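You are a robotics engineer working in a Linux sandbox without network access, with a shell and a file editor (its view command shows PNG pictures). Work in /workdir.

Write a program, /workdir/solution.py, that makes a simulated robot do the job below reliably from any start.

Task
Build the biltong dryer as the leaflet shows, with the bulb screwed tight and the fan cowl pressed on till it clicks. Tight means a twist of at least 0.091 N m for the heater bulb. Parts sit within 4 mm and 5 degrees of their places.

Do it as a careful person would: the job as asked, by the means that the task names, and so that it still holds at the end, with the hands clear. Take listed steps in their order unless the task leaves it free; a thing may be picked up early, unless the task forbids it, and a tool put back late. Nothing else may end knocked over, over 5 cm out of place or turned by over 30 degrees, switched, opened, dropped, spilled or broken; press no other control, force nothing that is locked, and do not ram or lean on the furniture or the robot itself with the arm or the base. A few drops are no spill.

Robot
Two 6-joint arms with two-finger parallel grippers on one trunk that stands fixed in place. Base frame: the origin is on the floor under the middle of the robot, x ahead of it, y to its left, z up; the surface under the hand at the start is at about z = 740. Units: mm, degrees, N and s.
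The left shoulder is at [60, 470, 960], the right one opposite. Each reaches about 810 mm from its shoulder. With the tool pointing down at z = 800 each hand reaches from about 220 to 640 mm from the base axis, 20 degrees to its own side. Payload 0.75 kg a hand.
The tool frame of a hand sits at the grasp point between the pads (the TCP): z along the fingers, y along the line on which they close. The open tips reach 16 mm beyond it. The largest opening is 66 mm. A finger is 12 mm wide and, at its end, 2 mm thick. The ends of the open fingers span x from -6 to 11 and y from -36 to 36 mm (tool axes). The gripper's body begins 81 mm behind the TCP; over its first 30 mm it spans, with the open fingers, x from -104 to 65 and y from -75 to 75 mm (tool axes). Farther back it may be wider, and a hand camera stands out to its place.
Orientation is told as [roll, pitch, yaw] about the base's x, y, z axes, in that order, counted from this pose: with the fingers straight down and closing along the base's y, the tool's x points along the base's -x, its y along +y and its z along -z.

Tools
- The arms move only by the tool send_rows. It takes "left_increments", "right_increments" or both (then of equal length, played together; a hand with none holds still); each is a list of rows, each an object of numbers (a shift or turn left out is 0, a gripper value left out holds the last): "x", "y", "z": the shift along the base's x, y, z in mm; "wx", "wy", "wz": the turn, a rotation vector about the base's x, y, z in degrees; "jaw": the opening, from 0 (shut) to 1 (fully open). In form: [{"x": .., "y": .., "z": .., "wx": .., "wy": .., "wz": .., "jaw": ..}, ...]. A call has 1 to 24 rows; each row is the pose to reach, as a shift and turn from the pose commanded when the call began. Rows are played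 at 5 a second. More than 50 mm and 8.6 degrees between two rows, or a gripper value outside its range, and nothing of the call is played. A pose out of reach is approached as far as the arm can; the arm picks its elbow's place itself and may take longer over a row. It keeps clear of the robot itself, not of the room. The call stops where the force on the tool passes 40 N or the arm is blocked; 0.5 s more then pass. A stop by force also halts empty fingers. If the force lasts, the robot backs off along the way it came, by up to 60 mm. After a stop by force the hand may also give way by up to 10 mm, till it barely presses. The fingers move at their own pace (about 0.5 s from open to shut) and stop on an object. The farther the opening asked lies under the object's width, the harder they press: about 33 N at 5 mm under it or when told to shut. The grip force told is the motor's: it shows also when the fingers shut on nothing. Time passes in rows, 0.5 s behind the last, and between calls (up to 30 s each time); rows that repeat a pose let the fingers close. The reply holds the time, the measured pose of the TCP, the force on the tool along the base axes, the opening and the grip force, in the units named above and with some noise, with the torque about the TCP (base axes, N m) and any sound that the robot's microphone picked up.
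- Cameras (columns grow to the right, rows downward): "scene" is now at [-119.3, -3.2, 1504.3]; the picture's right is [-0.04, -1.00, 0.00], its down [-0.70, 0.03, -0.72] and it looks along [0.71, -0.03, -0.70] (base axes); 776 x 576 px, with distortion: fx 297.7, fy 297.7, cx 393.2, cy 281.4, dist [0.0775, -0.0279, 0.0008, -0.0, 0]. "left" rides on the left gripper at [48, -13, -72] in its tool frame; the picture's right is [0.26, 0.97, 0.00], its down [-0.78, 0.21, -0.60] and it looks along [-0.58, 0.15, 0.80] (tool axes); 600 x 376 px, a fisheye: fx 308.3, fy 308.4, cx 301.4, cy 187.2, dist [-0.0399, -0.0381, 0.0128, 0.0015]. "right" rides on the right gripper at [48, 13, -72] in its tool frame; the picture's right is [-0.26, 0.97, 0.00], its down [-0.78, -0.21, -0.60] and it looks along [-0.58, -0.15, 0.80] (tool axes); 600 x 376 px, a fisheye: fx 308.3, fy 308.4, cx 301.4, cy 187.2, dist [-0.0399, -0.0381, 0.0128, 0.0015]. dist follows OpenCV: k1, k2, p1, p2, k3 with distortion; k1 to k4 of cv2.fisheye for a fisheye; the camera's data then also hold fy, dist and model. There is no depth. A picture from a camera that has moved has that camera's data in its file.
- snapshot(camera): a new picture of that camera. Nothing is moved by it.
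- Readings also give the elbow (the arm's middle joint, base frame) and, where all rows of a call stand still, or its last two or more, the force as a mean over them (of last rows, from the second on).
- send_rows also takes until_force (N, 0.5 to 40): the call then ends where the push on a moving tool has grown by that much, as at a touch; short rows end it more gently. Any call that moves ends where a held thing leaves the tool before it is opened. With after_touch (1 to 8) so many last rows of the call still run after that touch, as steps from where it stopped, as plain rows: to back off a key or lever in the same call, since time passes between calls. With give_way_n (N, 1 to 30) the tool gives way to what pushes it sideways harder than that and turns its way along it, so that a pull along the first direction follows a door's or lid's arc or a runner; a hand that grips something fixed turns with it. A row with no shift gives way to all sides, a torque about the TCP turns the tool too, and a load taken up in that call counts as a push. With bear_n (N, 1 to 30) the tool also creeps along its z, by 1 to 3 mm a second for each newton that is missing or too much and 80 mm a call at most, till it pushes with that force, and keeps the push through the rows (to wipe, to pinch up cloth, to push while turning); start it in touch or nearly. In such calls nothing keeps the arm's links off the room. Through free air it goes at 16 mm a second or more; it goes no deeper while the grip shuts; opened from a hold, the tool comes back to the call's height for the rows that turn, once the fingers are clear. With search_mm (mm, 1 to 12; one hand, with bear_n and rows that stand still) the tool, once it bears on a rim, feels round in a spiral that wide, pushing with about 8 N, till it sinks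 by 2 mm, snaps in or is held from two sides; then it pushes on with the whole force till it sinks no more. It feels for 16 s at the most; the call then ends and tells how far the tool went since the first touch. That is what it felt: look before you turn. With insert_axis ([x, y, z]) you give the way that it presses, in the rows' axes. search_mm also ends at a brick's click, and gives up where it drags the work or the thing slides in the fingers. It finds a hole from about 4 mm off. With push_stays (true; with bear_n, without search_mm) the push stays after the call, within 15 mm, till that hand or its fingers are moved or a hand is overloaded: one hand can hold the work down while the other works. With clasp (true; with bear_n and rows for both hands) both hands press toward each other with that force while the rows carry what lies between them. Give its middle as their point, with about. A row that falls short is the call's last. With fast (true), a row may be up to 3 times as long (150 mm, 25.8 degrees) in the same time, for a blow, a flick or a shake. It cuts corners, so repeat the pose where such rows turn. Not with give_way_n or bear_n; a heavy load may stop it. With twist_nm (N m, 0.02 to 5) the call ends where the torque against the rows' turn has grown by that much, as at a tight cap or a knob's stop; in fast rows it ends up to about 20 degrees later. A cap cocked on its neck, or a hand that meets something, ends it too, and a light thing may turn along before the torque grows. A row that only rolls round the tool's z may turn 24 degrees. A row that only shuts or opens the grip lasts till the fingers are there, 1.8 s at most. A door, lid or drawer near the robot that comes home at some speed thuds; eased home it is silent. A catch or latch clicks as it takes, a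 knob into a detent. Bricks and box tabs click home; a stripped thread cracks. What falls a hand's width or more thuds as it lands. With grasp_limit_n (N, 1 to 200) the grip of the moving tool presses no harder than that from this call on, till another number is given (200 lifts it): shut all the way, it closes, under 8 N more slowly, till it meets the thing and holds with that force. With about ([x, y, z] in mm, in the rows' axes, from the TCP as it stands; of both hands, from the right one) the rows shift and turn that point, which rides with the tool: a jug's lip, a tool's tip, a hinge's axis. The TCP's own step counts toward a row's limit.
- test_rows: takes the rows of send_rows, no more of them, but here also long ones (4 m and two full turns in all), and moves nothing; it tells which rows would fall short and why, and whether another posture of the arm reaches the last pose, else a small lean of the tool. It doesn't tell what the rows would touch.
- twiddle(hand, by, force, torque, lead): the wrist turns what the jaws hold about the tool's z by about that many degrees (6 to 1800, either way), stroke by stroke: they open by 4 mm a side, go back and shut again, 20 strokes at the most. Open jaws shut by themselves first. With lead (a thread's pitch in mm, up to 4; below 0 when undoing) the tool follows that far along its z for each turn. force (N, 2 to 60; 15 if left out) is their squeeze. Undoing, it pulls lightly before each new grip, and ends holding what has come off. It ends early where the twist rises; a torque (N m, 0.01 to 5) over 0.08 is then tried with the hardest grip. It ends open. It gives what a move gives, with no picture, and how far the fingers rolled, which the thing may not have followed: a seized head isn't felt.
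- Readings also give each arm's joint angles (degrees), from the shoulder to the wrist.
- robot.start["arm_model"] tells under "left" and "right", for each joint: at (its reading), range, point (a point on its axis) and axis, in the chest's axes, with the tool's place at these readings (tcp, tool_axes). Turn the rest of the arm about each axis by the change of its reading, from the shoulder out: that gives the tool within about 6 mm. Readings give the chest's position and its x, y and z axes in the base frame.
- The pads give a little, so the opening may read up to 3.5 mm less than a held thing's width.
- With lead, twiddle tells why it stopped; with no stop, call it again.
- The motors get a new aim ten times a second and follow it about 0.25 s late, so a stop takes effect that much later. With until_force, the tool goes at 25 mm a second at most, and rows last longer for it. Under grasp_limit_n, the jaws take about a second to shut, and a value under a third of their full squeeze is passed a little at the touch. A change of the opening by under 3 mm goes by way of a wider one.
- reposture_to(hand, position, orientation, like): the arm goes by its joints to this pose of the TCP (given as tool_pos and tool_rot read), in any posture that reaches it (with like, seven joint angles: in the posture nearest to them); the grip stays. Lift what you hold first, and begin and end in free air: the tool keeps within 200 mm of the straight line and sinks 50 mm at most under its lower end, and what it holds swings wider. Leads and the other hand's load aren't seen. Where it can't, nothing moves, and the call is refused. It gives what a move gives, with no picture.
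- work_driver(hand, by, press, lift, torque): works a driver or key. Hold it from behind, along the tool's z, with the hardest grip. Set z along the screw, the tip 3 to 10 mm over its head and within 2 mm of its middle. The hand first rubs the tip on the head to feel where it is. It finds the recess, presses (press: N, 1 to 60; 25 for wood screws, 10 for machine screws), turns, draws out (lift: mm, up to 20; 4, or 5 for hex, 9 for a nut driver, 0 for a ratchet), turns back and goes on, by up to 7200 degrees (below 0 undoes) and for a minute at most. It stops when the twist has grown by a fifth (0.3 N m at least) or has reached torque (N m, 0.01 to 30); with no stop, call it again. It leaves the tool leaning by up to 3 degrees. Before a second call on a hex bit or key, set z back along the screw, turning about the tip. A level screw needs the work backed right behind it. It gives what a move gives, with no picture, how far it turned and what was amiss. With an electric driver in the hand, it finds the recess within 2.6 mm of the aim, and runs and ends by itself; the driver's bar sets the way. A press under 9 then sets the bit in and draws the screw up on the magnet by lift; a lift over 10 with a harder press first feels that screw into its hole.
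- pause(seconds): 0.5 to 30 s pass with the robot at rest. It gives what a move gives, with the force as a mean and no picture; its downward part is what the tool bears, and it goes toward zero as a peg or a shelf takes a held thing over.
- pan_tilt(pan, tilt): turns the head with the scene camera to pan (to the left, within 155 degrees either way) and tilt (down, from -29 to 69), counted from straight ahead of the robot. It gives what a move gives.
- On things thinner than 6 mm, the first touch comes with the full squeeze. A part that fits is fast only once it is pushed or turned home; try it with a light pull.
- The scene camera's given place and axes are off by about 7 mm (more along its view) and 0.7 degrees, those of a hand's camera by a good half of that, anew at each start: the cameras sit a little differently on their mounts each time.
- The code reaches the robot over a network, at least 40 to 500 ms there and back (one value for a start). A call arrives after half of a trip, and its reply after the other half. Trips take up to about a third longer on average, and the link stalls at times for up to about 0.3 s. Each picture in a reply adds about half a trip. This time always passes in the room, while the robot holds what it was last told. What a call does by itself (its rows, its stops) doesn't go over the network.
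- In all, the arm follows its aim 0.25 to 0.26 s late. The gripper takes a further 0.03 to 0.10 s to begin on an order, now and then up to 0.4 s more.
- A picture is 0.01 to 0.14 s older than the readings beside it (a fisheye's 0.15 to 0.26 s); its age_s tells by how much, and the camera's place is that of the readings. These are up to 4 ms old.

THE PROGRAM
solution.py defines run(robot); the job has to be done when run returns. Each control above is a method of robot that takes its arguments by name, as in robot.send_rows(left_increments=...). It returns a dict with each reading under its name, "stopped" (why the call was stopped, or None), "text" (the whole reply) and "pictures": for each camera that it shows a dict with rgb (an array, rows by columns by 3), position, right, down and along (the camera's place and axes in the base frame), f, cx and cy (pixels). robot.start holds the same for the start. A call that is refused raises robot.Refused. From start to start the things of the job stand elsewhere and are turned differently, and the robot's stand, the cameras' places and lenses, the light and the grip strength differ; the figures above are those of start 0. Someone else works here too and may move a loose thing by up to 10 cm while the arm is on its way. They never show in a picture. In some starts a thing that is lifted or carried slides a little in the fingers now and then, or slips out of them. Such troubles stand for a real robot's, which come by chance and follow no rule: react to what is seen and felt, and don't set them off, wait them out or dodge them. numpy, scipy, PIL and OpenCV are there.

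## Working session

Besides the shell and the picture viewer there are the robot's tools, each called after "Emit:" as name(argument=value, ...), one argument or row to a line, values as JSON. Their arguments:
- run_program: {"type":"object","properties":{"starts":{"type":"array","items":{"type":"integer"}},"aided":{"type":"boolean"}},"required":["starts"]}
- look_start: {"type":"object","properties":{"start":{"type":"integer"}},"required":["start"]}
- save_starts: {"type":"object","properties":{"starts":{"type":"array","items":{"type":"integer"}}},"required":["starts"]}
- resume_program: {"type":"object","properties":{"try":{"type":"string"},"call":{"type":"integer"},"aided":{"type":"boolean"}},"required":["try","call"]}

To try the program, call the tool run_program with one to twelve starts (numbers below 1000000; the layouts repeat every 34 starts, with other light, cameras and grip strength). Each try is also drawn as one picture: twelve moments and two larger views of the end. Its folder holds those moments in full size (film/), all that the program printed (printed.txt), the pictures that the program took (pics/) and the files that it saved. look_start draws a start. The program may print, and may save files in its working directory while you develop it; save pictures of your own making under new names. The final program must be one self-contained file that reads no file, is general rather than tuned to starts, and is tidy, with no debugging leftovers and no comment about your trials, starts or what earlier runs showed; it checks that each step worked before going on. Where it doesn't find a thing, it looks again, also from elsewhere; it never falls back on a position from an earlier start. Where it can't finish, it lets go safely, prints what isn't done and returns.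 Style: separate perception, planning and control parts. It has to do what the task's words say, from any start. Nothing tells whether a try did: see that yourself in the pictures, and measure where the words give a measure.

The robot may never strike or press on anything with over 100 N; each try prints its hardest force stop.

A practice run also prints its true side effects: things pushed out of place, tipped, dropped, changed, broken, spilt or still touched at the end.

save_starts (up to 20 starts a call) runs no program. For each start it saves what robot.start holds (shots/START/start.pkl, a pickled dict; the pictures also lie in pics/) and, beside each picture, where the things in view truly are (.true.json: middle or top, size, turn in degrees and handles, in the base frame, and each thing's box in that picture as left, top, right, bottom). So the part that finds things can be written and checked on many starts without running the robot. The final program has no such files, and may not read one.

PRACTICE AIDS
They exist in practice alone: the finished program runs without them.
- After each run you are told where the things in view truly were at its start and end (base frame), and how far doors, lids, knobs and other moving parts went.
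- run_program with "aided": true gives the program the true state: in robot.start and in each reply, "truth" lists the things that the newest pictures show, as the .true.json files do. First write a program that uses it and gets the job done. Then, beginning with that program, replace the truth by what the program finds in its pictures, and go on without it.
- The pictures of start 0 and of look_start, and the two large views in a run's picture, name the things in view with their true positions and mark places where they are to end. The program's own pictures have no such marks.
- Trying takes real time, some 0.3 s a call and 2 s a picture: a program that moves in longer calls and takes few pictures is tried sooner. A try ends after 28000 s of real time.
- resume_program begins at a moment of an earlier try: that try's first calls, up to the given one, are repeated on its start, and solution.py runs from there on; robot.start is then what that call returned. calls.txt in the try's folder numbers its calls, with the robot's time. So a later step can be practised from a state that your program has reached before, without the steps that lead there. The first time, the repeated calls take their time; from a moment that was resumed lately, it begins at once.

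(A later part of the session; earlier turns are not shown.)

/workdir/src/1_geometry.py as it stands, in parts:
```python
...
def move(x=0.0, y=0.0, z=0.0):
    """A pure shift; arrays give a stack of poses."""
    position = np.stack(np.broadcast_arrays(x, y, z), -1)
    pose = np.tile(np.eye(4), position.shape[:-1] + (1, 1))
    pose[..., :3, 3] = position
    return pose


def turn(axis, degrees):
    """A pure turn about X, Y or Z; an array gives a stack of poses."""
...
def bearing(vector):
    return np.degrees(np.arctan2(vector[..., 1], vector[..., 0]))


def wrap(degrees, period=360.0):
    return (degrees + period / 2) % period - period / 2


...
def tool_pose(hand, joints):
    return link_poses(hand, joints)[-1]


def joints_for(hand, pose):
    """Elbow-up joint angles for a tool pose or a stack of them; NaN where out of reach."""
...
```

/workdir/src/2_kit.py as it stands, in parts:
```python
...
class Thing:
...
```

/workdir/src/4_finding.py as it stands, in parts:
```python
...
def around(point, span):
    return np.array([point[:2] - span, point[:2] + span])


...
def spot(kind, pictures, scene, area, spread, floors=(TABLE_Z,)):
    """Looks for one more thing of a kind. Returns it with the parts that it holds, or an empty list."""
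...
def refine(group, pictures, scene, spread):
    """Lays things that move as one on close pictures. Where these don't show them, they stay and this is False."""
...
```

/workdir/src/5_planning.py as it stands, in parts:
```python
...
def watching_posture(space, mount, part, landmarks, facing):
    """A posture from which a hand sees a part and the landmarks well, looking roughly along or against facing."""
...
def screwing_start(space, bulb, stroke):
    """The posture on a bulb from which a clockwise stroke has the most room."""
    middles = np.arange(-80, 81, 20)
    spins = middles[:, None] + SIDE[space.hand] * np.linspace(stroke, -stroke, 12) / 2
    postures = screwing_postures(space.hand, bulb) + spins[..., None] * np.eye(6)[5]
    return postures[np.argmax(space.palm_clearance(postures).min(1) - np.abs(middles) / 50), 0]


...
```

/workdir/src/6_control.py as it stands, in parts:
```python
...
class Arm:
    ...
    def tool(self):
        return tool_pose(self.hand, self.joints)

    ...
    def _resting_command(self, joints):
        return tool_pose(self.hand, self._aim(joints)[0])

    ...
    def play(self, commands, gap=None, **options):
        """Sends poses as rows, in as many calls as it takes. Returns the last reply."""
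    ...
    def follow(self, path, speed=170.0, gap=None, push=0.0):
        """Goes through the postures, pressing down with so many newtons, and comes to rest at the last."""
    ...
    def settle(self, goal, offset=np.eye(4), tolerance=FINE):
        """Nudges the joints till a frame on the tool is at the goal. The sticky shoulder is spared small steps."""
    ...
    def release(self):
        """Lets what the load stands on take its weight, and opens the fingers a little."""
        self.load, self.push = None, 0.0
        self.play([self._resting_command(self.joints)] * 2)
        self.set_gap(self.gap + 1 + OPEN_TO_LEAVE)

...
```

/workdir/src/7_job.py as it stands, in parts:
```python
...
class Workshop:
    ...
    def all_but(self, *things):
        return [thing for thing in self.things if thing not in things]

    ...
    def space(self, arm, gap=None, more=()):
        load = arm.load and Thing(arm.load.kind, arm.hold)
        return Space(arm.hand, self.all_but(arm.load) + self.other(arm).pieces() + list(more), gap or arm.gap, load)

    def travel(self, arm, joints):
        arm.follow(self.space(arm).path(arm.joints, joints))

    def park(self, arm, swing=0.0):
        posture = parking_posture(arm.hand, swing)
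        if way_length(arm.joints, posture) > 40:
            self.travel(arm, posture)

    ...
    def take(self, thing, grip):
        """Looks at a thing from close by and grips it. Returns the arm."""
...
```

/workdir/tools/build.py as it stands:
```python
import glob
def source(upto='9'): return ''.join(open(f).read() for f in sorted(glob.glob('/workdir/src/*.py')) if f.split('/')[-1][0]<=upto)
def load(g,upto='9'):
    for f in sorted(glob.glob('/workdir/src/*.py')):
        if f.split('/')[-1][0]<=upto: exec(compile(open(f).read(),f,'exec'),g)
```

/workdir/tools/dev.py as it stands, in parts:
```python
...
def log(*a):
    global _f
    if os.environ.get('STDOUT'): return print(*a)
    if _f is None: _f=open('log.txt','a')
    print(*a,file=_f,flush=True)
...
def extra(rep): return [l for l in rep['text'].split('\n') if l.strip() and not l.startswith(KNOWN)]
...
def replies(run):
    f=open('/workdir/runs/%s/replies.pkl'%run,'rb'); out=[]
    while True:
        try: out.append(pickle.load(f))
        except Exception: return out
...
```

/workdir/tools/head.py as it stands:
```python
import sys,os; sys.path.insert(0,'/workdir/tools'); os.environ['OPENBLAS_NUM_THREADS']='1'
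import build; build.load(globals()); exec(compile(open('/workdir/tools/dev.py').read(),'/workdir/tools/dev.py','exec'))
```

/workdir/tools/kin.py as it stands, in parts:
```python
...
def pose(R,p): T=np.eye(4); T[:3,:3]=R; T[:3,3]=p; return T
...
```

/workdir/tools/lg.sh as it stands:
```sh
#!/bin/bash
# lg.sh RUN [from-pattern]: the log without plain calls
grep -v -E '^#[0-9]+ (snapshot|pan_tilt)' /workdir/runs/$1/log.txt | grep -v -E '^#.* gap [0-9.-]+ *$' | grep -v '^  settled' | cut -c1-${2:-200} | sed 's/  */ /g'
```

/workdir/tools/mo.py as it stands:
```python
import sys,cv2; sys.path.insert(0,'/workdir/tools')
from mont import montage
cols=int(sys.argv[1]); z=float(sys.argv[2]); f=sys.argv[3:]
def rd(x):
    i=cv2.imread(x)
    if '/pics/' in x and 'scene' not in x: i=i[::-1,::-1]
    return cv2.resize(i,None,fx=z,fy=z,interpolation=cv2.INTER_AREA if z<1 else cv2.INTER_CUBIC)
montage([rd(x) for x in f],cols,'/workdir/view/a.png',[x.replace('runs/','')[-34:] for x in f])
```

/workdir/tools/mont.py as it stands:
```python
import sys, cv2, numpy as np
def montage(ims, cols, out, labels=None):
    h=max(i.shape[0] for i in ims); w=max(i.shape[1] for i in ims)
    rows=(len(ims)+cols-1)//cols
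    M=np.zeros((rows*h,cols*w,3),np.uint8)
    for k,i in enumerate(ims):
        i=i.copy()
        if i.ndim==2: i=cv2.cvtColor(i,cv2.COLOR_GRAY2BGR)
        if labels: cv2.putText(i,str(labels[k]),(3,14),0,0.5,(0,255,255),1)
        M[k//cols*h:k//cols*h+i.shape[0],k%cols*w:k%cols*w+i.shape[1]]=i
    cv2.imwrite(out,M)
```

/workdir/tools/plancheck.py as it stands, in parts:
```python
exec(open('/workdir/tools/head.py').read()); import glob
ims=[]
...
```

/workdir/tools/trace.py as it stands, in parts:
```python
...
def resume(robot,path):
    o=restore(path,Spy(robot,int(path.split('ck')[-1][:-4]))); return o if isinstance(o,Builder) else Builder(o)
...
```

```bash
cd /workdir; tools/lg.sh 029_start4 300 | grep -v -E "relate|refine|SIGHT|BRING|^ *(File|~|\^|b\.|self\.|raise)" | head -70
```

```text
BULBZ 39.75895028960986 -15.212301686205125
#119 send l 23 cpu0.0 t295.4 [370.4, 54.3, 821.4] F [-8.1, 11.2, 0.2] gap 24.3 {'twist_nm': 0.13} 
BULBZ 38.85919941982149 -15.212301686205125
#127 send l 23 cpu0.0 t317.4 [369.3, 54.9, 820.5] F [-11.5, 15.0, -0.2] gap 23.9 {'twist_nm': 0.13} 
BULBZ 36.98375201323336 -15.212301686205125
#135 send l 23 cpu0.0 t339.1 [369.1, 55.4, 819.2] F [-1.7, 2.9, -1.2] gap 23.8 {'twist_nm': 0.13} 
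BULBZ 36.64433119686578 -15.212301686205125
#144 send l 23 cpu0.0 t361.7 [369.5, 55.2, 820.6] F [-6.3, 7.4, 0.1] gap 23.9 {'twist_nm': 0.13} 
BULBZ 35.50888500719384 -15.212301686205125
#155 send l 23 cpu0.0 t387.3 [369.4, 55.1, 822.1] F [2.1, -1.9, 0.4] gap 23.6 {'twist_nm': 0.13} 
BULBZ 33.62535901281149 -15.212301686205125
#163 send l 23 cpu0.0 t409.1 [369.2, 55.4, 819.9] F [-11.8, 15.6, -0.8] gap 23.8 {'twist_nm': 0.13} 
BULBZ 32.3772867052312 -15.212301686205125
#172 send l 23 cpu0.0 t429.8 [369.8, 54.4, 821.2] F [-4.4, 6.0, -1.5] gap 23.5 {'twist_nm': 0.13} stopped in row 11 (left hand): the torque grew by the amount asked; CM 
BULBZ 31.86054260950732 -15.212301686205125
TROUBLE the fingers missed the bulb
Traceback (most recent call last):
<run_path>.Trouble: the fingers missed the bulb
```

```bash
cd /workdir && grep "refine base" runs/029_start4/log.txt | cut -c1-100; cat > /tmp/t.py <<'E'
exec(open('/workdir/tools/head.py').read())
for n,k,r in replies('029_start4'):
    if 'twist_nm' in k: print(r['left_ft_torque'],r['left_joint angles'][-1],r['left_grasp_force'],extra(r))
E
STDOUT=1 python /tmp/t.py; python tools/mo.py 3 0.8 $(ls runs/029_start4/pics/*left.png | tail -3)
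```

```text
  refine base:0.94(181) (-1.8 1.1 0.2 0 0 0)
  refine base:0.82(192) (-0.1 -0.5 0.3 0.1 0 -0.1)
  refine base:0.14(187) (1 0.6 0 0 0 -0.6)
  refine base:0.16(192) (-0.6 1 0 0 0 -0.9)
  refine base:0.10(191) (-0.5 1.3 0 0 0 -0.2)
  refine base:0.11(193) (-0.3 1.9 0 0 0 -3.1)
  refine base:0.15(191) (-0.3 1.1 0 0 0 -0.2)
  refine base:0.15(187) (-0.4 1.6 0 0 0 0.5)
  refine base:0.14(196) (0.9 0.1 0 0 0 -1.2)
[-0.34, -0.24, 0.04] -78.2 32.8 []
[-0.41, -0.36, 0.02] -78.0 33.3 []
[-0.29, -0.25, 0.03] -78.1 33.2 []
[-0.27, -0.22, 0.04] -78.0 32.9 []
[0.09, 0.4, 0.12] -77.8 33.1 []
[-0.39, -0.4, 0.03] -78.0 33.3 []
[-0.44, 0.06, -0.15] 12.6 32.9 []
```

View /workdir/view/a.png

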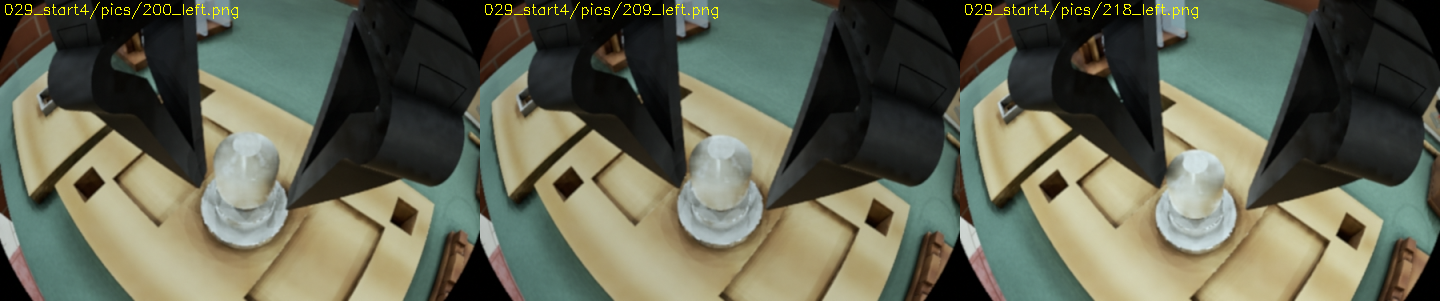

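```bash
cd /workdir && cat > solution.py <<'E'
exec(open('/workdir/tools/head.py').read()); exec(open('/workdir/tools/trace.py').read())
@guarded
def run(robot):
    b=resume(robot,'028_start4/ck105.pkl'); shop=b.shop; bulb=b.dryer[-1]; arm=shop.arms['left']; w=shop.arms['right']
    shop.park(w)
    grip = inv(bulb.pose) @ tool_pose(arm.hand, screwing_start(shop.space(arm), bulb.pose, STROKE))
    shop.travel(arm, joints_for(arm.hand, move(z=45) @ bulb.pose @ grip))
    shop.travel(w,watching_posture(shop.space(w,more=[Thing(PALM,bulb.pose@grip@turn(Z,a)) for a in range(0,180,30)]),w.calibration.mount,bulb,b.dryer[:1],arm.tool[:3,1]))
    P=bulb.pose
    def look():
        pic=shop.eyes.take('right'); f=spot(BASE,[pic],shop.all_but(b.base,bulb),around(P[:3,3],30),ON_TABLE)
        if f: b.base.pose=f[0].pose; bulb.pose=b.base.pose@move(z=36); refine([bulb],[pic],shop.things,(.3,.3,5,.1,.1,.01)); log('YAW %.1f z %.1f'%(wrap(bearing(b.base.pose[:3,0]),180),(inv(b.base.pose)@bulb.pose)[2,3]),b.base.pose[:2,3])
    look()
    for i in range(11):
        T=move(*b.base.pose[:2,3],P[2,3]-min(7,i*1.0))@move(*-P[:3,3])@P@grip
        arm.follow([arm.joints, joints_for(arm.hand, T)], 110, 38); arm.settle(T,tolerance=COARSE)
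        arm.play([arm.command]*2,0,grasp_limit_n=12); arm.push=1.5; start=arm._resting_command(arm.joints); arm.play([start]*2)
        for k in range(2):
            r=arm.play(start@turn(Z,np.arange(k*70,k*70+71,7)),twist_nm=.12); log('TORQUE',r['left_ft_torque'][2],bool(r['stopped'])); look()
            if r['stopped']: break
        arm.release()
        if abs(wrap(bearing(b.base.pose[:3,0])+15,180))>50: break
E
```

```text
(no output)
```

Emit:
resume_program(
  try="028_start4",
  call=105,
  aided=true,
)

```text
start 4: the program ran to its end; ended at 448 s after 81 calls; force stops 0; side effects: none; picture: runs/030_start4/film.png
truly, at the start (base frame, mm): dryer base middle [541.0, 18.0, 765.0], turned 4.0 degrees; corner post middle [569.0, -189.0, 845.0], turned -99.0 degrees; corner post middle [559.0, -249.0, 845.0], turned -99.0 degrees; corner post middle [550.0, -308.0, 845.0], turned -99.0 degrees; corner post middle [540.0, -367.0, 845.0], turned -99.0 degrees; notched pane middle [535.0, 323.0, 837.0], turned -96.0 degrees; mesh panel middle [456.0, 332.0, 837.0], turned -96.0 degrees; notched pane middle [575.0, 319.0, 837.0], turned -96.0 degrees; mesh panel middle [495.0, 327.0, 837.0], turned -96.0 degrees; hanging rod middle [328.0, -230.0, 745.0], turned -75.0 degrees; hanging rod middle [641.0, -200.0, 745.0], turned 94.0 degrees; hanging rod middle [324.0, -373.0, 763.0], turned 92.0 degrees; bulb shield middle [289.0, -510.0, 773.0], turned 177.0 degrees; drip dish middle [320.0, 88.0, 749.0], turned -66.0 degrees; drip dish middle [302.0, -349.0, 749.0], turned -3.0 degrees; dryer lid middle [330.0, 311.0, 754.0], turned -91.0 degrees
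truly, at the end (base frame, mm): dryer base middle [373.0, 57.0, 765.0], turned -70.0 degrees; corner post middle [569.0, -189.0, 845.0], turned -99.0 degrees; corner post middle [559.0, -249.0, 845.0], turned -99.0 degrees; corner post middle [550.0, -308.0, 845.0], turned -99.0 degrees; corner post middle [540.0, -367.0, 845.0], turned -99.0 degrees; notched pane middle [535.0, 323.0, 837.0], turned -96.0 degrees; mesh panel middle [456.0, 332.0, 837.0], turned -96.0 degrees; notched pane middle [575.0, 319.0, 837.0], turned -96.0 degrees; mesh panel middle [495.0, 327.0, 837.0], turned -96.0 degrees; hanging rod middle [328.0, -230.0, 745.0], turned -75.0 degrees; hanging rod middle [641.0, -200.0, 745.0], turned 94.0 degrees; hanging rod middle [324.0, -373.0, 763.0], turned 92.0 degrees; bulb shield middle [289.0, -510.0, 773.0], turned 177.0 degrees; drip dish middle [509.0, 538.0, 749.0], turned 90.0 degrees; drip dish middle [302.0, -349.0, 749.0], turned -3.0 degrees; dryer lid middle [330.0, 311.0, 754.0], turned -91.0 degrees
```

```bash
cd /workdir; grep -E "YAW|TORQUE|stopped|Error" runs/030_start4/log.txt | sed 's/.*stopped in/stopped/; s/(left.*//' | tr '\n' ' ' | sed 's/TORQUE/\nT/g'
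```

```text
YAW -14.9 z 39.1 [374.6   53.49] 
T 0.06 False YAW -17.2 z 38.2 [374.5   53.65] 
T 0.01 False YAW -28.7 z 38.6 [375.5   53.93] 
T -0.03 False YAW -28.9 z 37.5 [375.27  54.23] 
T 0.05 False YAW -31.1 z 37.4 [376.84  55.35] 
T -0.01 False YAW -31.3 z 36.8 [376.4   56.16] 
T 0.05 False YAW -32.2 z 36.4 [377.62  57.04] 
T 0.08 False YAW -33.3 z 35.5 [378.35  57.13] 
T 0.04 False YAW -33.4 z 35.5 [378.52  57.23] 
T 0.03 False YAW -33.9 z 34.2 [379.53  56.91] 
T 0.03 False YAW -41.8 z 34.2 [378.5   56.77] 
T 0.04 False YAW -44.0 z 33.5 [378.94  57.03] 
T 0.02 False YAW -51.7 z 33.1 [378.52  56.71] 
T -0.02 False YAW -62.9 z 32.7 [378.33  57.09] 
T 0.04 False YAW -69.9 z 32.4 [378.8   57.56] 
```

```bash
cd /workdir; wc -l src/*; cat src/6_control.py
```

```text
  217 src/1_geometry.py
  172 src/2_kit.py
  315 src/3_vision.py
  203 src/4_finding.py
  516 src/5_planning.py
  159 src/6_control.py
  293 src/7_job.py
 1875 total


# ======================================================================================
# Control
# ======================================================================================

ROW_KEYS = ("x", "y", "z", "wx", "wy", "wz")
ROWS_A_SECOND, MOST_ROWS = 5, 24
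FINE = np.array([0.3, 0.3, 1.2, 0.5, 0.5, 0.4])
COARSE = np.array([1.2, 1.2, 1.8, 0.8, 0.8, 0.8])
SOFTNESS = np.array([0, 0.22, 0.32, 1.3, 1.3, 0])  # degrees for each N m


def sag_and_friction(hand, joints, mass):
    """How far each soft joint hangs below its command, and how far it can be off that without moving."""
    _, upper, _, fore, wrist, tool = link_poses(hand, joints)
    torque = np.zeros(6)
    for kg, link, along, bearers in ((0.5, upper, 208, 2), (0.47, fore, 180, 3), (0.56, wrist, 90, 6), (mass, tool, 25, 6)):
        rises = jacobian(hand, joints, (link @ move(z=along))[:3, 3])[2]
        torque[:bearers] -= kg * 9.81e-3 * np.degrees(rises[:bearers])
    return (SOFTNESS * torque + [0, 0.3, -0.15, 0, 0, 0],
            [0, 0.185, 0.16, 0.16, 0.16, 0] * np.abs(torque) + [0.15, 0.25, 0.25, 0.15, 0.25, 0.25])


class Arm:
    """One arm: what it reads, what it holds, and the moves that it can make. Postures and poses are true ones."""

    def __init__(self, robot, hand):
        self.robot, self.hand = robot, hand
        self.calibration = Calibration(hand)
        self.load = self.hold = self.held_gap = self.command = None
        self.push = 0.0
        self._note(robot.start)

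    @property
    def joints(self):
        return self.reading + self.calibration.offsets

    @property
    def tool(self):
        return tool_pose(self.hand, self.joints)

    def pieces(self):
        return arm_pieces(self.hand, self.joints, self.gap)

    def _note(self, reply):
        pose = move(*reply[f"{self.hand}_tool_pos"])
        pose[:3, :3] = Rotation.from_euler("xyz", reply[f"{self.hand}_tool_rot"], degrees=True).as_matrix()
        self.reading = joints_for(self.hand, pose @ FINGERS_DOWN)
        self.gap = reply[f"{self.hand}_finger_gap"]
        if reply.get("stopped"):
            self.command = tool_pose(self.hand, self.reading)
        if self.load and self.gap < max(self.held_gap - 6, self.held_gap / 3):
            lost, self.load = self.load, None
            raise Trouble(f"the {lost.kind.name} slipped out of the fingers")
        if self.load:
            self.load.pose = self.tool @ self.hold
        return reply

    def _aim(self, joints):
        """The joint angles to command so that the arm rests in a posture with its push, and the friction there."""
        sag, friction = sag_and_friction(self.hand, joints, self.load.kind.mass if self.load else 0)
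        if self.push:
            foot = (tool_pose(self.hand, joints) @ (self.hold if self.load else PINCH))[:3, 3]
            sag = sag + SOFTNESS * self.push * np.degrees(jacobian(self.hand, joints, foot)[2]) / 1000
        return joints - self.calibration.offsets - sag, friction

    def _commands(self, postures):
        """Poses to command so that the joints pass through the postures in spite of their friction."""
        lead, last = np.zeros(6), self.joints
        for joints in postures:
            aim, friction = self._aim(joints)
            lead, last = np.clip(lead + 4 * (joints - last), -friction, friction), joints
            yield tool_pose(self.hand, aim + lead)

    def _resting_command(self, joints):
        return tool_pose(self.hand, self._aim(joints)[0])

    def take_command(self):
        """Rows count from the commanded pose, which isn't told. This sets it, and the arm stays where it is."""
        self.command = self._resting_command(self.joints)
        angles = Rotation.from_matrix((self.command @ FINGERS_DOWN)[:3, :3]).as_euler("xyz", degrees=True)
        self._note(self.robot.reposture_to(hand=self.hand, position=self.command[:3, 3].tolist(),
                                           orientation=angles.tolist()))

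    def play(self, commands, gap=None, **options):
        """Sends poses as rows, in as many calls as it takes. Returns the last reply."""
        poses = []
        for last, pose in itertools.pairwise([self.command, *commands]):
            step = difference(pose, last)
            count = 1 + int(max(norm(step[:3]) / 48, norm(step[3:]) / 8.3))
            poses += [displaced(last, step * (i + 1) / count) for i in range(count)]
        jaw = {} if gap is None else {"jaw": float(np.clip(gap / WIDEST_GAP, 0, 1))}
        for batch in np.array_split(poses, -(-len(poses) // MOST_ROWS)):
            rows = [dict(zip(ROW_KEYS, difference(pose, self.command).tolist()), **jaw) for pose in batch]
            reply = self.robot.send_rows(**{f"{self.hand}_increments": rows}, **options)
            self.command = batch[-1]
            if self._note(reply)["stopped"]:
                break
        return reply

    def follow(self, path, speed=170.0, gap=None, push=0.0):
        """Goes through the postures, pressing down with so many newtons, and comes to rest at the last."""
        postures, self.push = [self.joints], push
        for start, goal in itertools.pairwise([self.joints, *path[1:]]):
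            postures += list(np.linspace(start, goal, 2 + int(way_length(start, goal) * ROWS_A_SECOND / speed))[1:])
        postures[-1:] = [postures[-1] + share * (postures[-2] - postures[-1]) for share in (0.4, 0.1, 0, 0, 0)]
        reply = self.play([*self._commands(postures[1:]), self._resting_command(postures[-1])], gap)
        if reply["stopped"]:
            raise Trouble(f"the {self.hand} arm was stopped: {reply['stopped']}")

    def glide(self, tool, speed=80.0, gap=None):
        self.follow(straight_path(self.hand, self.tool, tool), speed, gap)

    def settle(self, goal, offset=np.eye(4), tolerance=FINE):
        """Nudges the joints till a frame on the tool is at the goal. The sticky shoulder is spared small steps."""
        for _ in range(8):
            frame = self.tool @ offset
            error = difference(goal, frame) / tolerance
            if np.abs(error).max() < 1:
                break
            slopes = jacobian(self.hand, self.joints, frame[:3, 3]) / tolerance[:, None]
            step = np.linalg.solve(slopes.T @ slopes + 0.5 * np.eye(6), slopes.T @ error)
            if abs(step[1]) < 0.2:
                step = np.linalg.solve(slopes.T @ slopes + np.diag([0.5, 1e6, 0.5, 0.5, 0.5, 0.5]), slopes.T @ error)
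            self.play([*self._commands([self.joints + step] * 2), self._resting_command(self.joints + step)])

    def set_gap(self, gap):
        if abs(min(gap, WIDEST_GAP) - self.gap) > 1.5:
            self.play([self.command] * 2, gap)

    def grip(self, thing, width):
        """Shuts the fingers on a thing, which they centre and square between them."""
        self.set_gap(0)
        if not max(width - 5, width / 5) < self.gap < width + 3:
            self.set_gap(max(width, self.gap) + OPEN_TO_TAKE)
            raise Trouble(f"the fingers missed the {thing.kind.name}")
        self.load, self.hold, self.held_gap = thing, inv(self.tool) @ thing.pose, self.gap

    def release(self):
        """Lets what the load stands on take its weight, and opens the fingers a little."""
        self.load, self.push = None, 0.0
        self.play([self._resting_command(self.joints)] * 2)
        self.set_gap(self.gap + 1 + OPEN_TO_LEAVE)

    def carry(self, poses, speed, push=0.0):
        """Takes the load through poses that lie close together."""
        tools = [self.tool, *(poses @ inv(self.hold))]
        self.follow([self.joints] + [joints for a, b in itertools.pairwise(tools)
                                     for joints in straight_path(self.hand, a, b)[1:]], speed, push=push)

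    def screw(self, degrees, torque):
        """Turns the tool clockwise about its axis under a light push. Returns whether the torque stopped it."""
        self.push = 1.5
        start = self._resting_command(self.joints)
        self.play([start] * 2)
        stopped = self.play(start @ turn(Z, np.arange(0, degrees + 1, 7)), twist_nm=torque)["stopped"]
        self.release()
        return stopped
```

```bash
cd /workdir; cat src/7_job.py; cat solution.py; cat tools/trace.py; cat tools/head.py
```

```text
# ======================================================================================
# The job
# ======================================================================================

LARGE_KINDS = (BASE, LID, LEAFLET, STAND, RACK, TRAY)
SMALL_KINDS = (COWL, DISH, DISH, SHIELD, FAN, BULB, ROD, ROD, ROD)
STROKE = 154


class Workshop:
    """The robot and what it knows of the table."""

    def __init__(self, robot):
        self.robot = robot
        self.arms = {hand: Arm(robot, hand) for hand in HANDS}
        self.eyes = Eyes(robot, self.arms)
        self.things, self.table = [PLATFORM], None

    def all(self, *kinds):
        return [thing for thing in self.things if thing.kind in kinds]

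    def all_but(self, *things):
        return [thing for thing in self.things if thing not in things]

    def other(self, arm):
        return next(other for other in self.arms.values() if other is not arm)

    def space(self, arm, gap=None, more=()):
        load = arm.load and Thing(arm.load.kind, arm.hold)
        return Space(arm.hand, self.all_but(arm.load) + self.other(arm).pieces() + list(more), gap or arm.gap, load)

    def travel(self, arm, joints):
        arm.follow(self.space(arm).path(arm.joints, joints))

    def park(self, arm, swing=0.0):
        posture = parking_posture(arm.hand, swing)
        if way_length(arm.joints, posture) > 40:
            self.travel(arm, posture)

    def wake(self):
        for hand, arm in self.arms.items():
            find_mount(arm.calibration, self.eyes.develop(hand, self.robot.start["pictures"][hand]), WIDEST_GAP)
            arm.take_command()
        for arm in sorted(self.arms.values(), key=lambda arm: -abs(arm.tool[1, 3])):
            if arm.tool[2, 3] < 1030:
                arm.follow([arm.joints, arm.joints - [0, (1040 - arm.tool[2, 3]) / 6, 0, 0, 0, 0]])
            self.park(arm)
        self.robot.pan_tilt(pan=0, tilt=50)

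    def survey(self):
        """Finds everything on the table, and with it the errors of the arms and cameras."""
        overview = self.eyes.take("scene")
        given = overview.pose
        self.table = find_table(overview)
        groups = []

        def enter(found, spread):
            if found:
                self.things += found
                groups.append(Freedom(found, found[0].pose, spread))

        for kind in LARGE_KINDS:
            enter(spot(kind, [overview], self.things, WORK_AREA, ROUGHLY if kind is LEAFLET else ON_TABLE), ON_TABLE)
        pictures, slack = [overview], [Freedom([overview], overview.pose, (5, 5, 9, 0.5, 0.5, 0.5))]
        landmarks = [group for group in groups if group.members[0].kind is not LEAFLET]
        adjust(pictures, [], landmarks, slack, (3, 2))
        tour = Tour(self.table, WORK_AREA)
        for hand, arm in self.arms.items():
            for lowest, margin in ((1040, 75), (1020, 70), (980, 60), (900, 50), (880, 45), (880, 45)):
                self.travel(arm, tour.next_view(self.space(arm), arm.calibration.mount, self.all(BASE, LID, TRAY, STAND),
                                                lowest, margin))
                picture = self.eyes.take(hand)
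                pictures.append(picture)
                register(picture, arm.calibration, [thing for group in landmarks for thing in group.members])
                slack.append(Freedom([picture], picture.pose, UNSTEADY))
            self.park(arm)
        calibrations = [arm.calibration for arm in self.arms.values()]
        adjust(pictures, calibrations, landmarks, slack, (12, 8, 5, 3, 2))
        for kind in SMALL_KINDS:
            enter(spot(kind, pictures, self.things, WORK_AREA, ON_ANYTHING, TABLE_Z + np.array([0, 14])), ON_ANYTHING)
        self.eyes.head_error = inv(given) @ overview.pose

    def look_for(self, kind, scene, area):
        """Takes more and more views of an area, till they show a thing of this kind that the scene lacks."""
        tour = Tour(self.table, area)
        for arm in self.arms.values():
            self.park(arm)
        pictures = [self.eyes.take("scene")]
        for arm in sorted(self.arms.values(), key=lambda arm: norm(area.mean(0) - SHOULDER[arm.hand][:2])) * 2:
            with contextlib.suppress(Trouble):
                for _ in range(2):
                    self.travel(arm, tour.next_view(self.space(arm), arm.calibration.mount, [], 880, 45))
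                    pictures.append(self.eyes.take(arm.hand))
            self.park(arm)
            found = spot(kind, pictures, scene, area, ON_ANYTHING, TABLE_Z + np.array([0, 14, 31]))
            if found:
                return found
        return []

    def find_again(self, thing):
        for area in (around(thing.middle, 150), WORK_AREA):
            found = self.look_for(thing.kind, self.all_but(thing), area)
            if found:
                thing.pose = found[0].pose
                return
        raise Trouble(f"the {thing.kind.name} is nowhere to be seen")

    def open_wide(self, arm):
        if self.space(arm, WIDEST_GAP).clearance(arm.joints) > 4:
            arm.set_gap(WIDEST_GAP)

    def take(self, thing, grip):
        """Looks at a thing from close by and grips it. Returns the arm."""
        arm, gap = self.arms[grip.hand], min(grip.width + OPEN_TO_TAKE, WIDEST_GAP)
        self.park(self.other(arm))
        above = joints_for(arm.hand, thing.pose @ grip.pose @ move(z=-grip.back_off))
        if self.space(arm).clearance(above) < 8:
            arm.set_gap(gap)
        self.travel(arm, above)
        if not refine([thing], [self.eyes.take(arm.hand)], self.things, NUDGED):
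            raise Trouble(f"the {thing.kind.name} isn't where it was")
        planned = thing.pose
        arm.set_gap(gap)
        arm.glide(planned @ grip.pose)
        arm.settle(planned @ grip.pose, tolerance=COARSE)
        arm.grip(thing, grip.width)
        slide = difference(arm.hold @ grip.pose @ PINCH, PINCH) * [1, 0, 1, 0, 1, 0]
        arm.hold = displaced(PINCH, slide) @ inv(grip.pose @ PINCH)
        return arm

    def bring(self, thing, transfer, height):
        """Takes a thing, lifts it and holds it over the transfer's goal. Returns the arm."""
        arm = self.take(thing, transfer.grip)
        arm.glide(move(z=GRIPS[thing.kind].lift) @ arm.tool, 50)
        self.travel(arm, joints_for(arm.hand, move(z=height) @ transfer.goal @ inv(arm.hold)))
        return arm

    def leave(self, arm, grip):
        arm.release()
        arm.glide(arm.tool @ move(z=-grip.back_off))
        self.open_wide(arm)

    def set_aside(self, thing, goal, keep_out):
        """Puts a thing down on a free part of the table from which it can get on to its goal."""
        transfer = resting_place(thing.kind, thing.pose, goal, self.table, self.all_but(thing), keep_out)
        arm = self.bring(thing, transfer, GRIPS[thing.kind].lift)
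        fit([self.eyes.take(arm.hand)], [thing], [Freedom([thing], arm.tool @ PINCH, IN_HAND)], self.things, (14, 8, 5, 3, 2))
        arm.hold = inv(arm.tool) @ thing.pose
        arm.carry(move(z=[6]) @ transfer.goal, 80)
        arm.carry(move(z=[-3]) @ transfer.goal, 25)
        thing.pose = transfer.goal
        self.leave(arm, transfer.grip)
        if not refine([thing], [self.eyes.take(arm.hand)], self.things, NUDGED):
            self.find_again(thing)


class Builder:
    """Goes through the leaflet's steps."""

    def __init__(self, shop):
        self.shop = shop
        self.base, = shop.all(BASE)
        self.dryer = [self.base]

    def loose(self, *kinds):
        return [thing for thing in self.shop.all(*kinds) if thing not in self.dryer]

    def uncover(self, thing, keep_out):
        """Sets aside what lies on a thing."""
        for other in self.loose(*STEADY):
            if other is not thing and lies_on(other, thing):
                self.shop.set_aside(other, self.base.pose @ PLACES[other.kind][0], keep_out)

    def set_base(self):
        """Clears a way, and slides the base to where both hands can work on it."""
        shop, base = self.shop, self.base
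        route, in_way = base_route(base, shop.things, shop.table)
        keep_out = [Thing(BASE, pose) for pose in route[::-2]]
        for thing in in_way:
            self.uncover(thing, keep_out)
            if floor_gaps(BASE, route, [thing]).min() < 10:
                shop.set_aside(thing, route[-1] @ PLACES[thing.kind][0], keep_out)
        while len(route) > 1:
            grip, count = sliding_grip(route, shop.all_but(base))
            base.pose = min(base.pose @ turn(Z, [0, 180]), key=lambda pose: norm(pose - route[0]))
            arm = shop.take(base, grip)
            arm.carry(route[count - 1:0:-2][::-1], 80)
            base.pose, route = route[count - 1], route[count - 1:]
            shop.leave(arm, grip)
            if not refine([base], [shop.eyes.take(arm.hand)], shop.things, ON_TABLE):
                shop.find_again(base)

    def watch(self, arm, poses):
        """Brings the other hand's camera to where it sees the load, clear of where that is to go."""
        shop = self.shop
        watcher = shop.other(arm)
        swept = [piece for joints in joints_for(arm.hand, poses @ inv(arm.hold)) for piece in arm_pieces(arm.hand, joints, arm.gap)]
        shop.travel(watcher, watching_posture(shop.space(watcher, more=swept), watcher.calibration.mount, arm.load,
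                                              self.dryer[:1], arm.tool[:3, 1]))

    def sight(self, arm, place):
        """Measures how the load lies in the hand. Returns the pose of its place, as this arm has to aim for it."""
        shop, part = self.shop, arm.load
        pictures = [shop.eyes.take(hand) for hand in (shop.other(arm).hand, arm.hand)][::-1]
        part.pose = arm.tool @ arm.hold
        correction, _, _ = relate(part, arm.tool @ PINCH, IN_HAND, self.dryer, pictures, shop.things)
        arm.hold = inv(correction @ arm.tool) @ part.pose
        part.pose = arm.tool @ arm.hold
        return inv(correction) @ self.base.pose @ place

    def insert(self, arm, place):
        """Puts the load into its place, beginning anew from above wherever it doesn't go in."""
        part = arm.load
        entry = ENTRIES[part.kind]
        goal = self.base.pose @ place
        choices = entry.best_sides(self.shop.space(arm), goal, arm.hold)
        self.watch(arm, goal @ [np.eye(4), *(entry.poses(entry.stops, sides)[0] for sides in choices)])

        def height():
            return apply(inv(goal) @ part.pose, grid(*zip(entry.corner, -entry.corner), [0]))[:, 2].max()

        for sides in itertools.islice(itertools.cycle(choices), 6):
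            goal = self.sight(arm, place)
            for index, stop in enumerate(entry.poses(entry.stops, sides)):
                arm.carry([goal @ stop], 30 if index else 100)
                arm.settle(goal @ stop @ entry.lead(sides), arm.hold @ entry.lead(sides), entry.tolerance if index else COARSE)
                if not index:
                    goal = self.sight(arm, place)
            if entry.sweep:
                arm.carry(goal @ entry.poses(entry.sweep, sides), 30, entry.push)
                goal = self.sight(arm, place)
            if not entry.sweep or height() < entry.rim - 3:
                arm.carry(goal @ entry.poses(entry.finish, sides), 50, 1.5)
                if height() < 3:
                    return
            arm.carry([goal @ move(z=entry.height - height()) @ inv(goal) @ part.pose], 60)
        raise Trouble(f"the {part.kind.name} doesn't go in")

    def check(self, arm, part, place):
        shop = self.shop
        pictures = [shop.eyes.take(hand) for hand in (arm.hand, shop.other(arm).hand)]
        part.pose = self.base.pose @ place
        middle = move(*part.kind.bounds.middle)
        relate(part, part.pose @ middle, (2, 2, 2, 2, 2, 2), self.dryer, pictures, shop.things)
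        log('CHECK', part.kind.name, to_twist(inv(self.base.pose @ place @ middle) @ part.pose @ middle))
        part.pose = self.base.pose @ place

    def add(self, part, place):
        """Fetches a part, by way of the table if no one grip serves, and puts it in its place."""
        shop, height = self.shop, ENTRIES[part.kind].height
        self.uncover(part, [])
        transfer = best_transfer(part.kind, part.pose, self.base.pose @ place, height, shop.all_but(part))
        if transfer.cost > 14 and part.kind in STEADY:
            shop.set_aside(part, self.base.pose @ place, [])
            transfer = best_transfer(part.kind, part.pose, self.base.pose @ place, height, shop.all_but(part))
        if not np.isfinite(transfer.cost):
            raise Trouble(f"no grip takes the {part.kind.name} to its place")
        place = inv(self.base.pose) @ transfer.goal
        arm = shop.bring(part, transfer, height)
        self.insert(arm, place)
        shop.leave(arm, transfer.grip)
        self.check(arm, part, place)
        self.dryer.append(part)

    def tighten(self, bulb):
        shop = self.shop
        arm = min(shop.arms.values(), key=lambda arm: strain(screwing_postures(arm.hand, bulb.pose)))
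        shop.park(shop.other(arm))
        grip = inv(bulb.pose) @ tool_pose(arm.hand, screwing_start(shop.space(arm), bulb.pose, STROKE))
        shop.travel(arm, joints_for(arm.hand, move(z=45) @ bulb.pose @ grip))
        refine(self.dryer, [shop.eyes.take(arm.hand)], shop.things, ON_TABLE)
        stops = 0
        for _ in range(12):
            arm.follow([arm.joints, joints_for(arm.hand, bulb.pose @ grip)], 110, 38)
            refine(self.dryer, [shop.eyes.take(arm.hand)], shop.things, ON_TABLE)
            p = bulb.pose; refine([bulb], PICS[-1:], shop.things, (.3, .3, 5, .1, .1, .01)); log('BULBZ', (inv(self.base.pose) @ bulb.pose)[2, 3], bearing(self.base.pose[:3, 0])); bulb.pose = p
            arm.settle(bulb.pose @ grip, tolerance=COARSE)
            arm.grip(bulb, 25.6)
            stops += bool(arm.screw(STROKE, 0.13))
            bulb.pose = p
            if stops == 3:
                break
        arm.glide(move(z=45) @ arm.tool)
        shop.open_wide(arm)
        refine(self.dryer, [shop.eyes.take(arm.hand)], shop.things, ON_TABLE)

    def build(self, kinds=PLACES):
        for kind in kinds:
            while places := PLACES[kind][sum(part.kind is kind for part in self.dryer):]:
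                parts = self.loose(kind)
                self.add(parts[allotment(parts, self.base.pose @ places)[0][0]], places[0])
exec(open('/workdir/tools/head.py').read()); exec(open('/workdir/tools/trace.py').read())
@guarded
def run(robot):
    b=resume(robot,'028_start4/ck105.pkl'); shop=b.shop; bulb=b.dryer[-1]; arm=shop.arms['left']; w=shop.arms['right']
    shop.park(w)
    grip = inv(bulb.pose) @ tool_pose(arm.hand, screwing_start(shop.space(arm), bulb.pose, STROKE))
    shop.travel(arm, joints_for(arm.hand, move(z=45) @ bulb.pose @ grip))
    shop.travel(w,watching_posture(shop.space(w,more=[Thing(PALM,bulb.pose@grip@turn(Z,a)) for a in range(0,180,30)]),w.calibration.mount,bulb,b.dryer[:1],arm.tool[:3,1]))
    P=bulb.pose
    def look():
        pic=shop.eyes.take('right'); f=spot(BASE,[pic],shop.all_but(b.base,bulb),around(P[:3,3],30),ON_TABLE)
        if f: b.base.pose=f[0].pose; bulb.pose=b.base.pose@move(z=36); refine([bulb],[pic],shop.things,(.3,.3,5,.1,.1,.01)); log('YAW %.1f z %.1f'%(wrap(bearing(b.base.pose[:3,0]),180),(inv(b.base.pose)@bulb.pose)[2,3]),b.base.pose[:2,3])
    look()
    for i in range(11):
        T=move(*b.base.pose[:2,3],P[2,3]-min(7,i*1.0))@move(*-P[:3,3])@P@grip
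        arm.follow([arm.joints, joints_for(arm.hand, T)], 110, 38); arm.settle(T,tolerance=COARSE)
        arm.play([arm.command]*2,0,grasp_limit_n=12); arm.push=1.5; start=arm._resting_command(arm.joints); arm.play([start]*2)
        for k in range(2):
            r=arm.play(start@turn(Z,np.arange(k*70,k*70+71,7)),twist_nm=.12); log('TORQUE',r['left_ft_torque'][2],bool(r['stopped'])); look()
            if r['stopped']: break
        arm.release()
        if abs(wrap(bearing(b.base.pose[:3,0])+15,180))>50: break
# development tracing: wraps the program's functions with logging, overlays and checkpoints
import functools,glob
def shot(pics,outs,things,tag):
    ims=[draw(p,outs,things,2) for p in pics if p.fisheye][-2:]
    if ims: cv2.imwrite('o_%s_%s.jpg'%(''.join(c for c in pics[0].name if c.isdigit()).zfill(4),tag),np.hstack(ims))
_fit=fit; LAST={}
def fit(pictures,things,freedoms,scene,reaches):
    o=_fit(pictures,things,freedoms,scene,reaches); who=sys._getframe(1).f_code.co_name
    if who not in('spot','register','adjust','find_mount'):
        log('  %s'%who,' '.join('%s:%s'%(t.kind.name[:5],'/'.join('%.2f(%d)'%(agreement([x]),len(x.points)) for x in o if x.thing is t)) for t in things),*[str(f.used.round(1)+0).replace('0.','.').replace(' . ',' 0 ') if 0 else '('+' '.join('%.2g'%round(v,1) if abs(v)>=.05 else '0' for v in f.used)+')' for f in freedoms[:2]]); shot(pictures,o,[],who)
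    return o
def wrapm(cls,name,before=None,after=None):
    f=getattr(cls,name)
    def g(self,*a,**k):
        if before: before(self,*a,**k)
        r=f(self,*a,**k)
        if after: after(self,r,*a,**k)
        return r
    setattr(cls,name,g)
def _t(self,*a): log('TROUBLE',*a); Exception.__init__(self,*a)
Trouble.__init__=_t
def ck(b,tag): save(b,'ck%d.pkl'%b.shop.robot.n); log('CHECKPOINT',b.shop.robot.n,tag)
wrapm(Arm,'settle',None,lambda s,r,goal,offset=np.eye(4),tolerance=None:log('  settled',difference(goal,s.tool@offset).round(1)))
wrapm(Workshop,'take',lambda s,t,g:log('TAKE',desc(t),g.hand,'tilt %d'%lean(g.pose)))
wrapm(Workshop,'set_aside',lambda s,t,*a:log('ASIDE',desc(t)))
wrapm(Workshop,'bring',lambda s,t,tr,h:log('BRING cost %.1f'%tr.cost,tr.goal[:3,3].round()))
def _sg(s,r,arm,place): LAST['goal']=r; LAST['part']=arm.load; log('  SIGHT',to_twist(inv(r)@arm.load.pose).round(1))
wrapm(Builder,'sight',None,_sg)
wrapm(Arm,'carry',None,lambda s,r,poses,*v:len(poses)>1 and LAST.get('part') is s.load and log('  CARRIED',to_twist(inv(LAST['goal'])@s.load.pose).round(1),'dq',(s.joints-joints_for(s.hand,poses[-1]@inv(s.hold))).round(1)))
wrapm(Builder,'insert',None,lambda s,r,arm,place:log('INSERTED',to_twist(inv(s.base.pose@place)@arm.load.pose).round(1)))
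wrapm(Builder,'add',None,lambda s,r,p,pl:ck(s,p.kind.name))
wrapm(Builder,'set_base',None,lambda s,r:ck(s,'base'))
wrapm(Builder,'tighten',None,lambda s,r,b:ck(s,'tight'))
def start_no(): return int(os.getcwd().split('start')[-1])
def resume(robot,path):
    o=restore(path,Spy(robot,int(path.split('ck')[-1][:-4]))); return o if isinstance(o,Builder) else Builder(o)
def guarded(f):
    def run(robot):
        try: f(robot)
        except Exception as e: log(traceback.format_exc()); print('EXC',repr(e))
    return run
Arm.push=0.0
import sys,os; sys.path.insert(0,'/workdir/tools'); os.environ['OPENBLAS_NUM_THREADS']='1'
import build; build.load(globals()); exec(compile(open('/workdir/tools/dev.py').read(),'/workdir/tools/dev.py','exec'))
```

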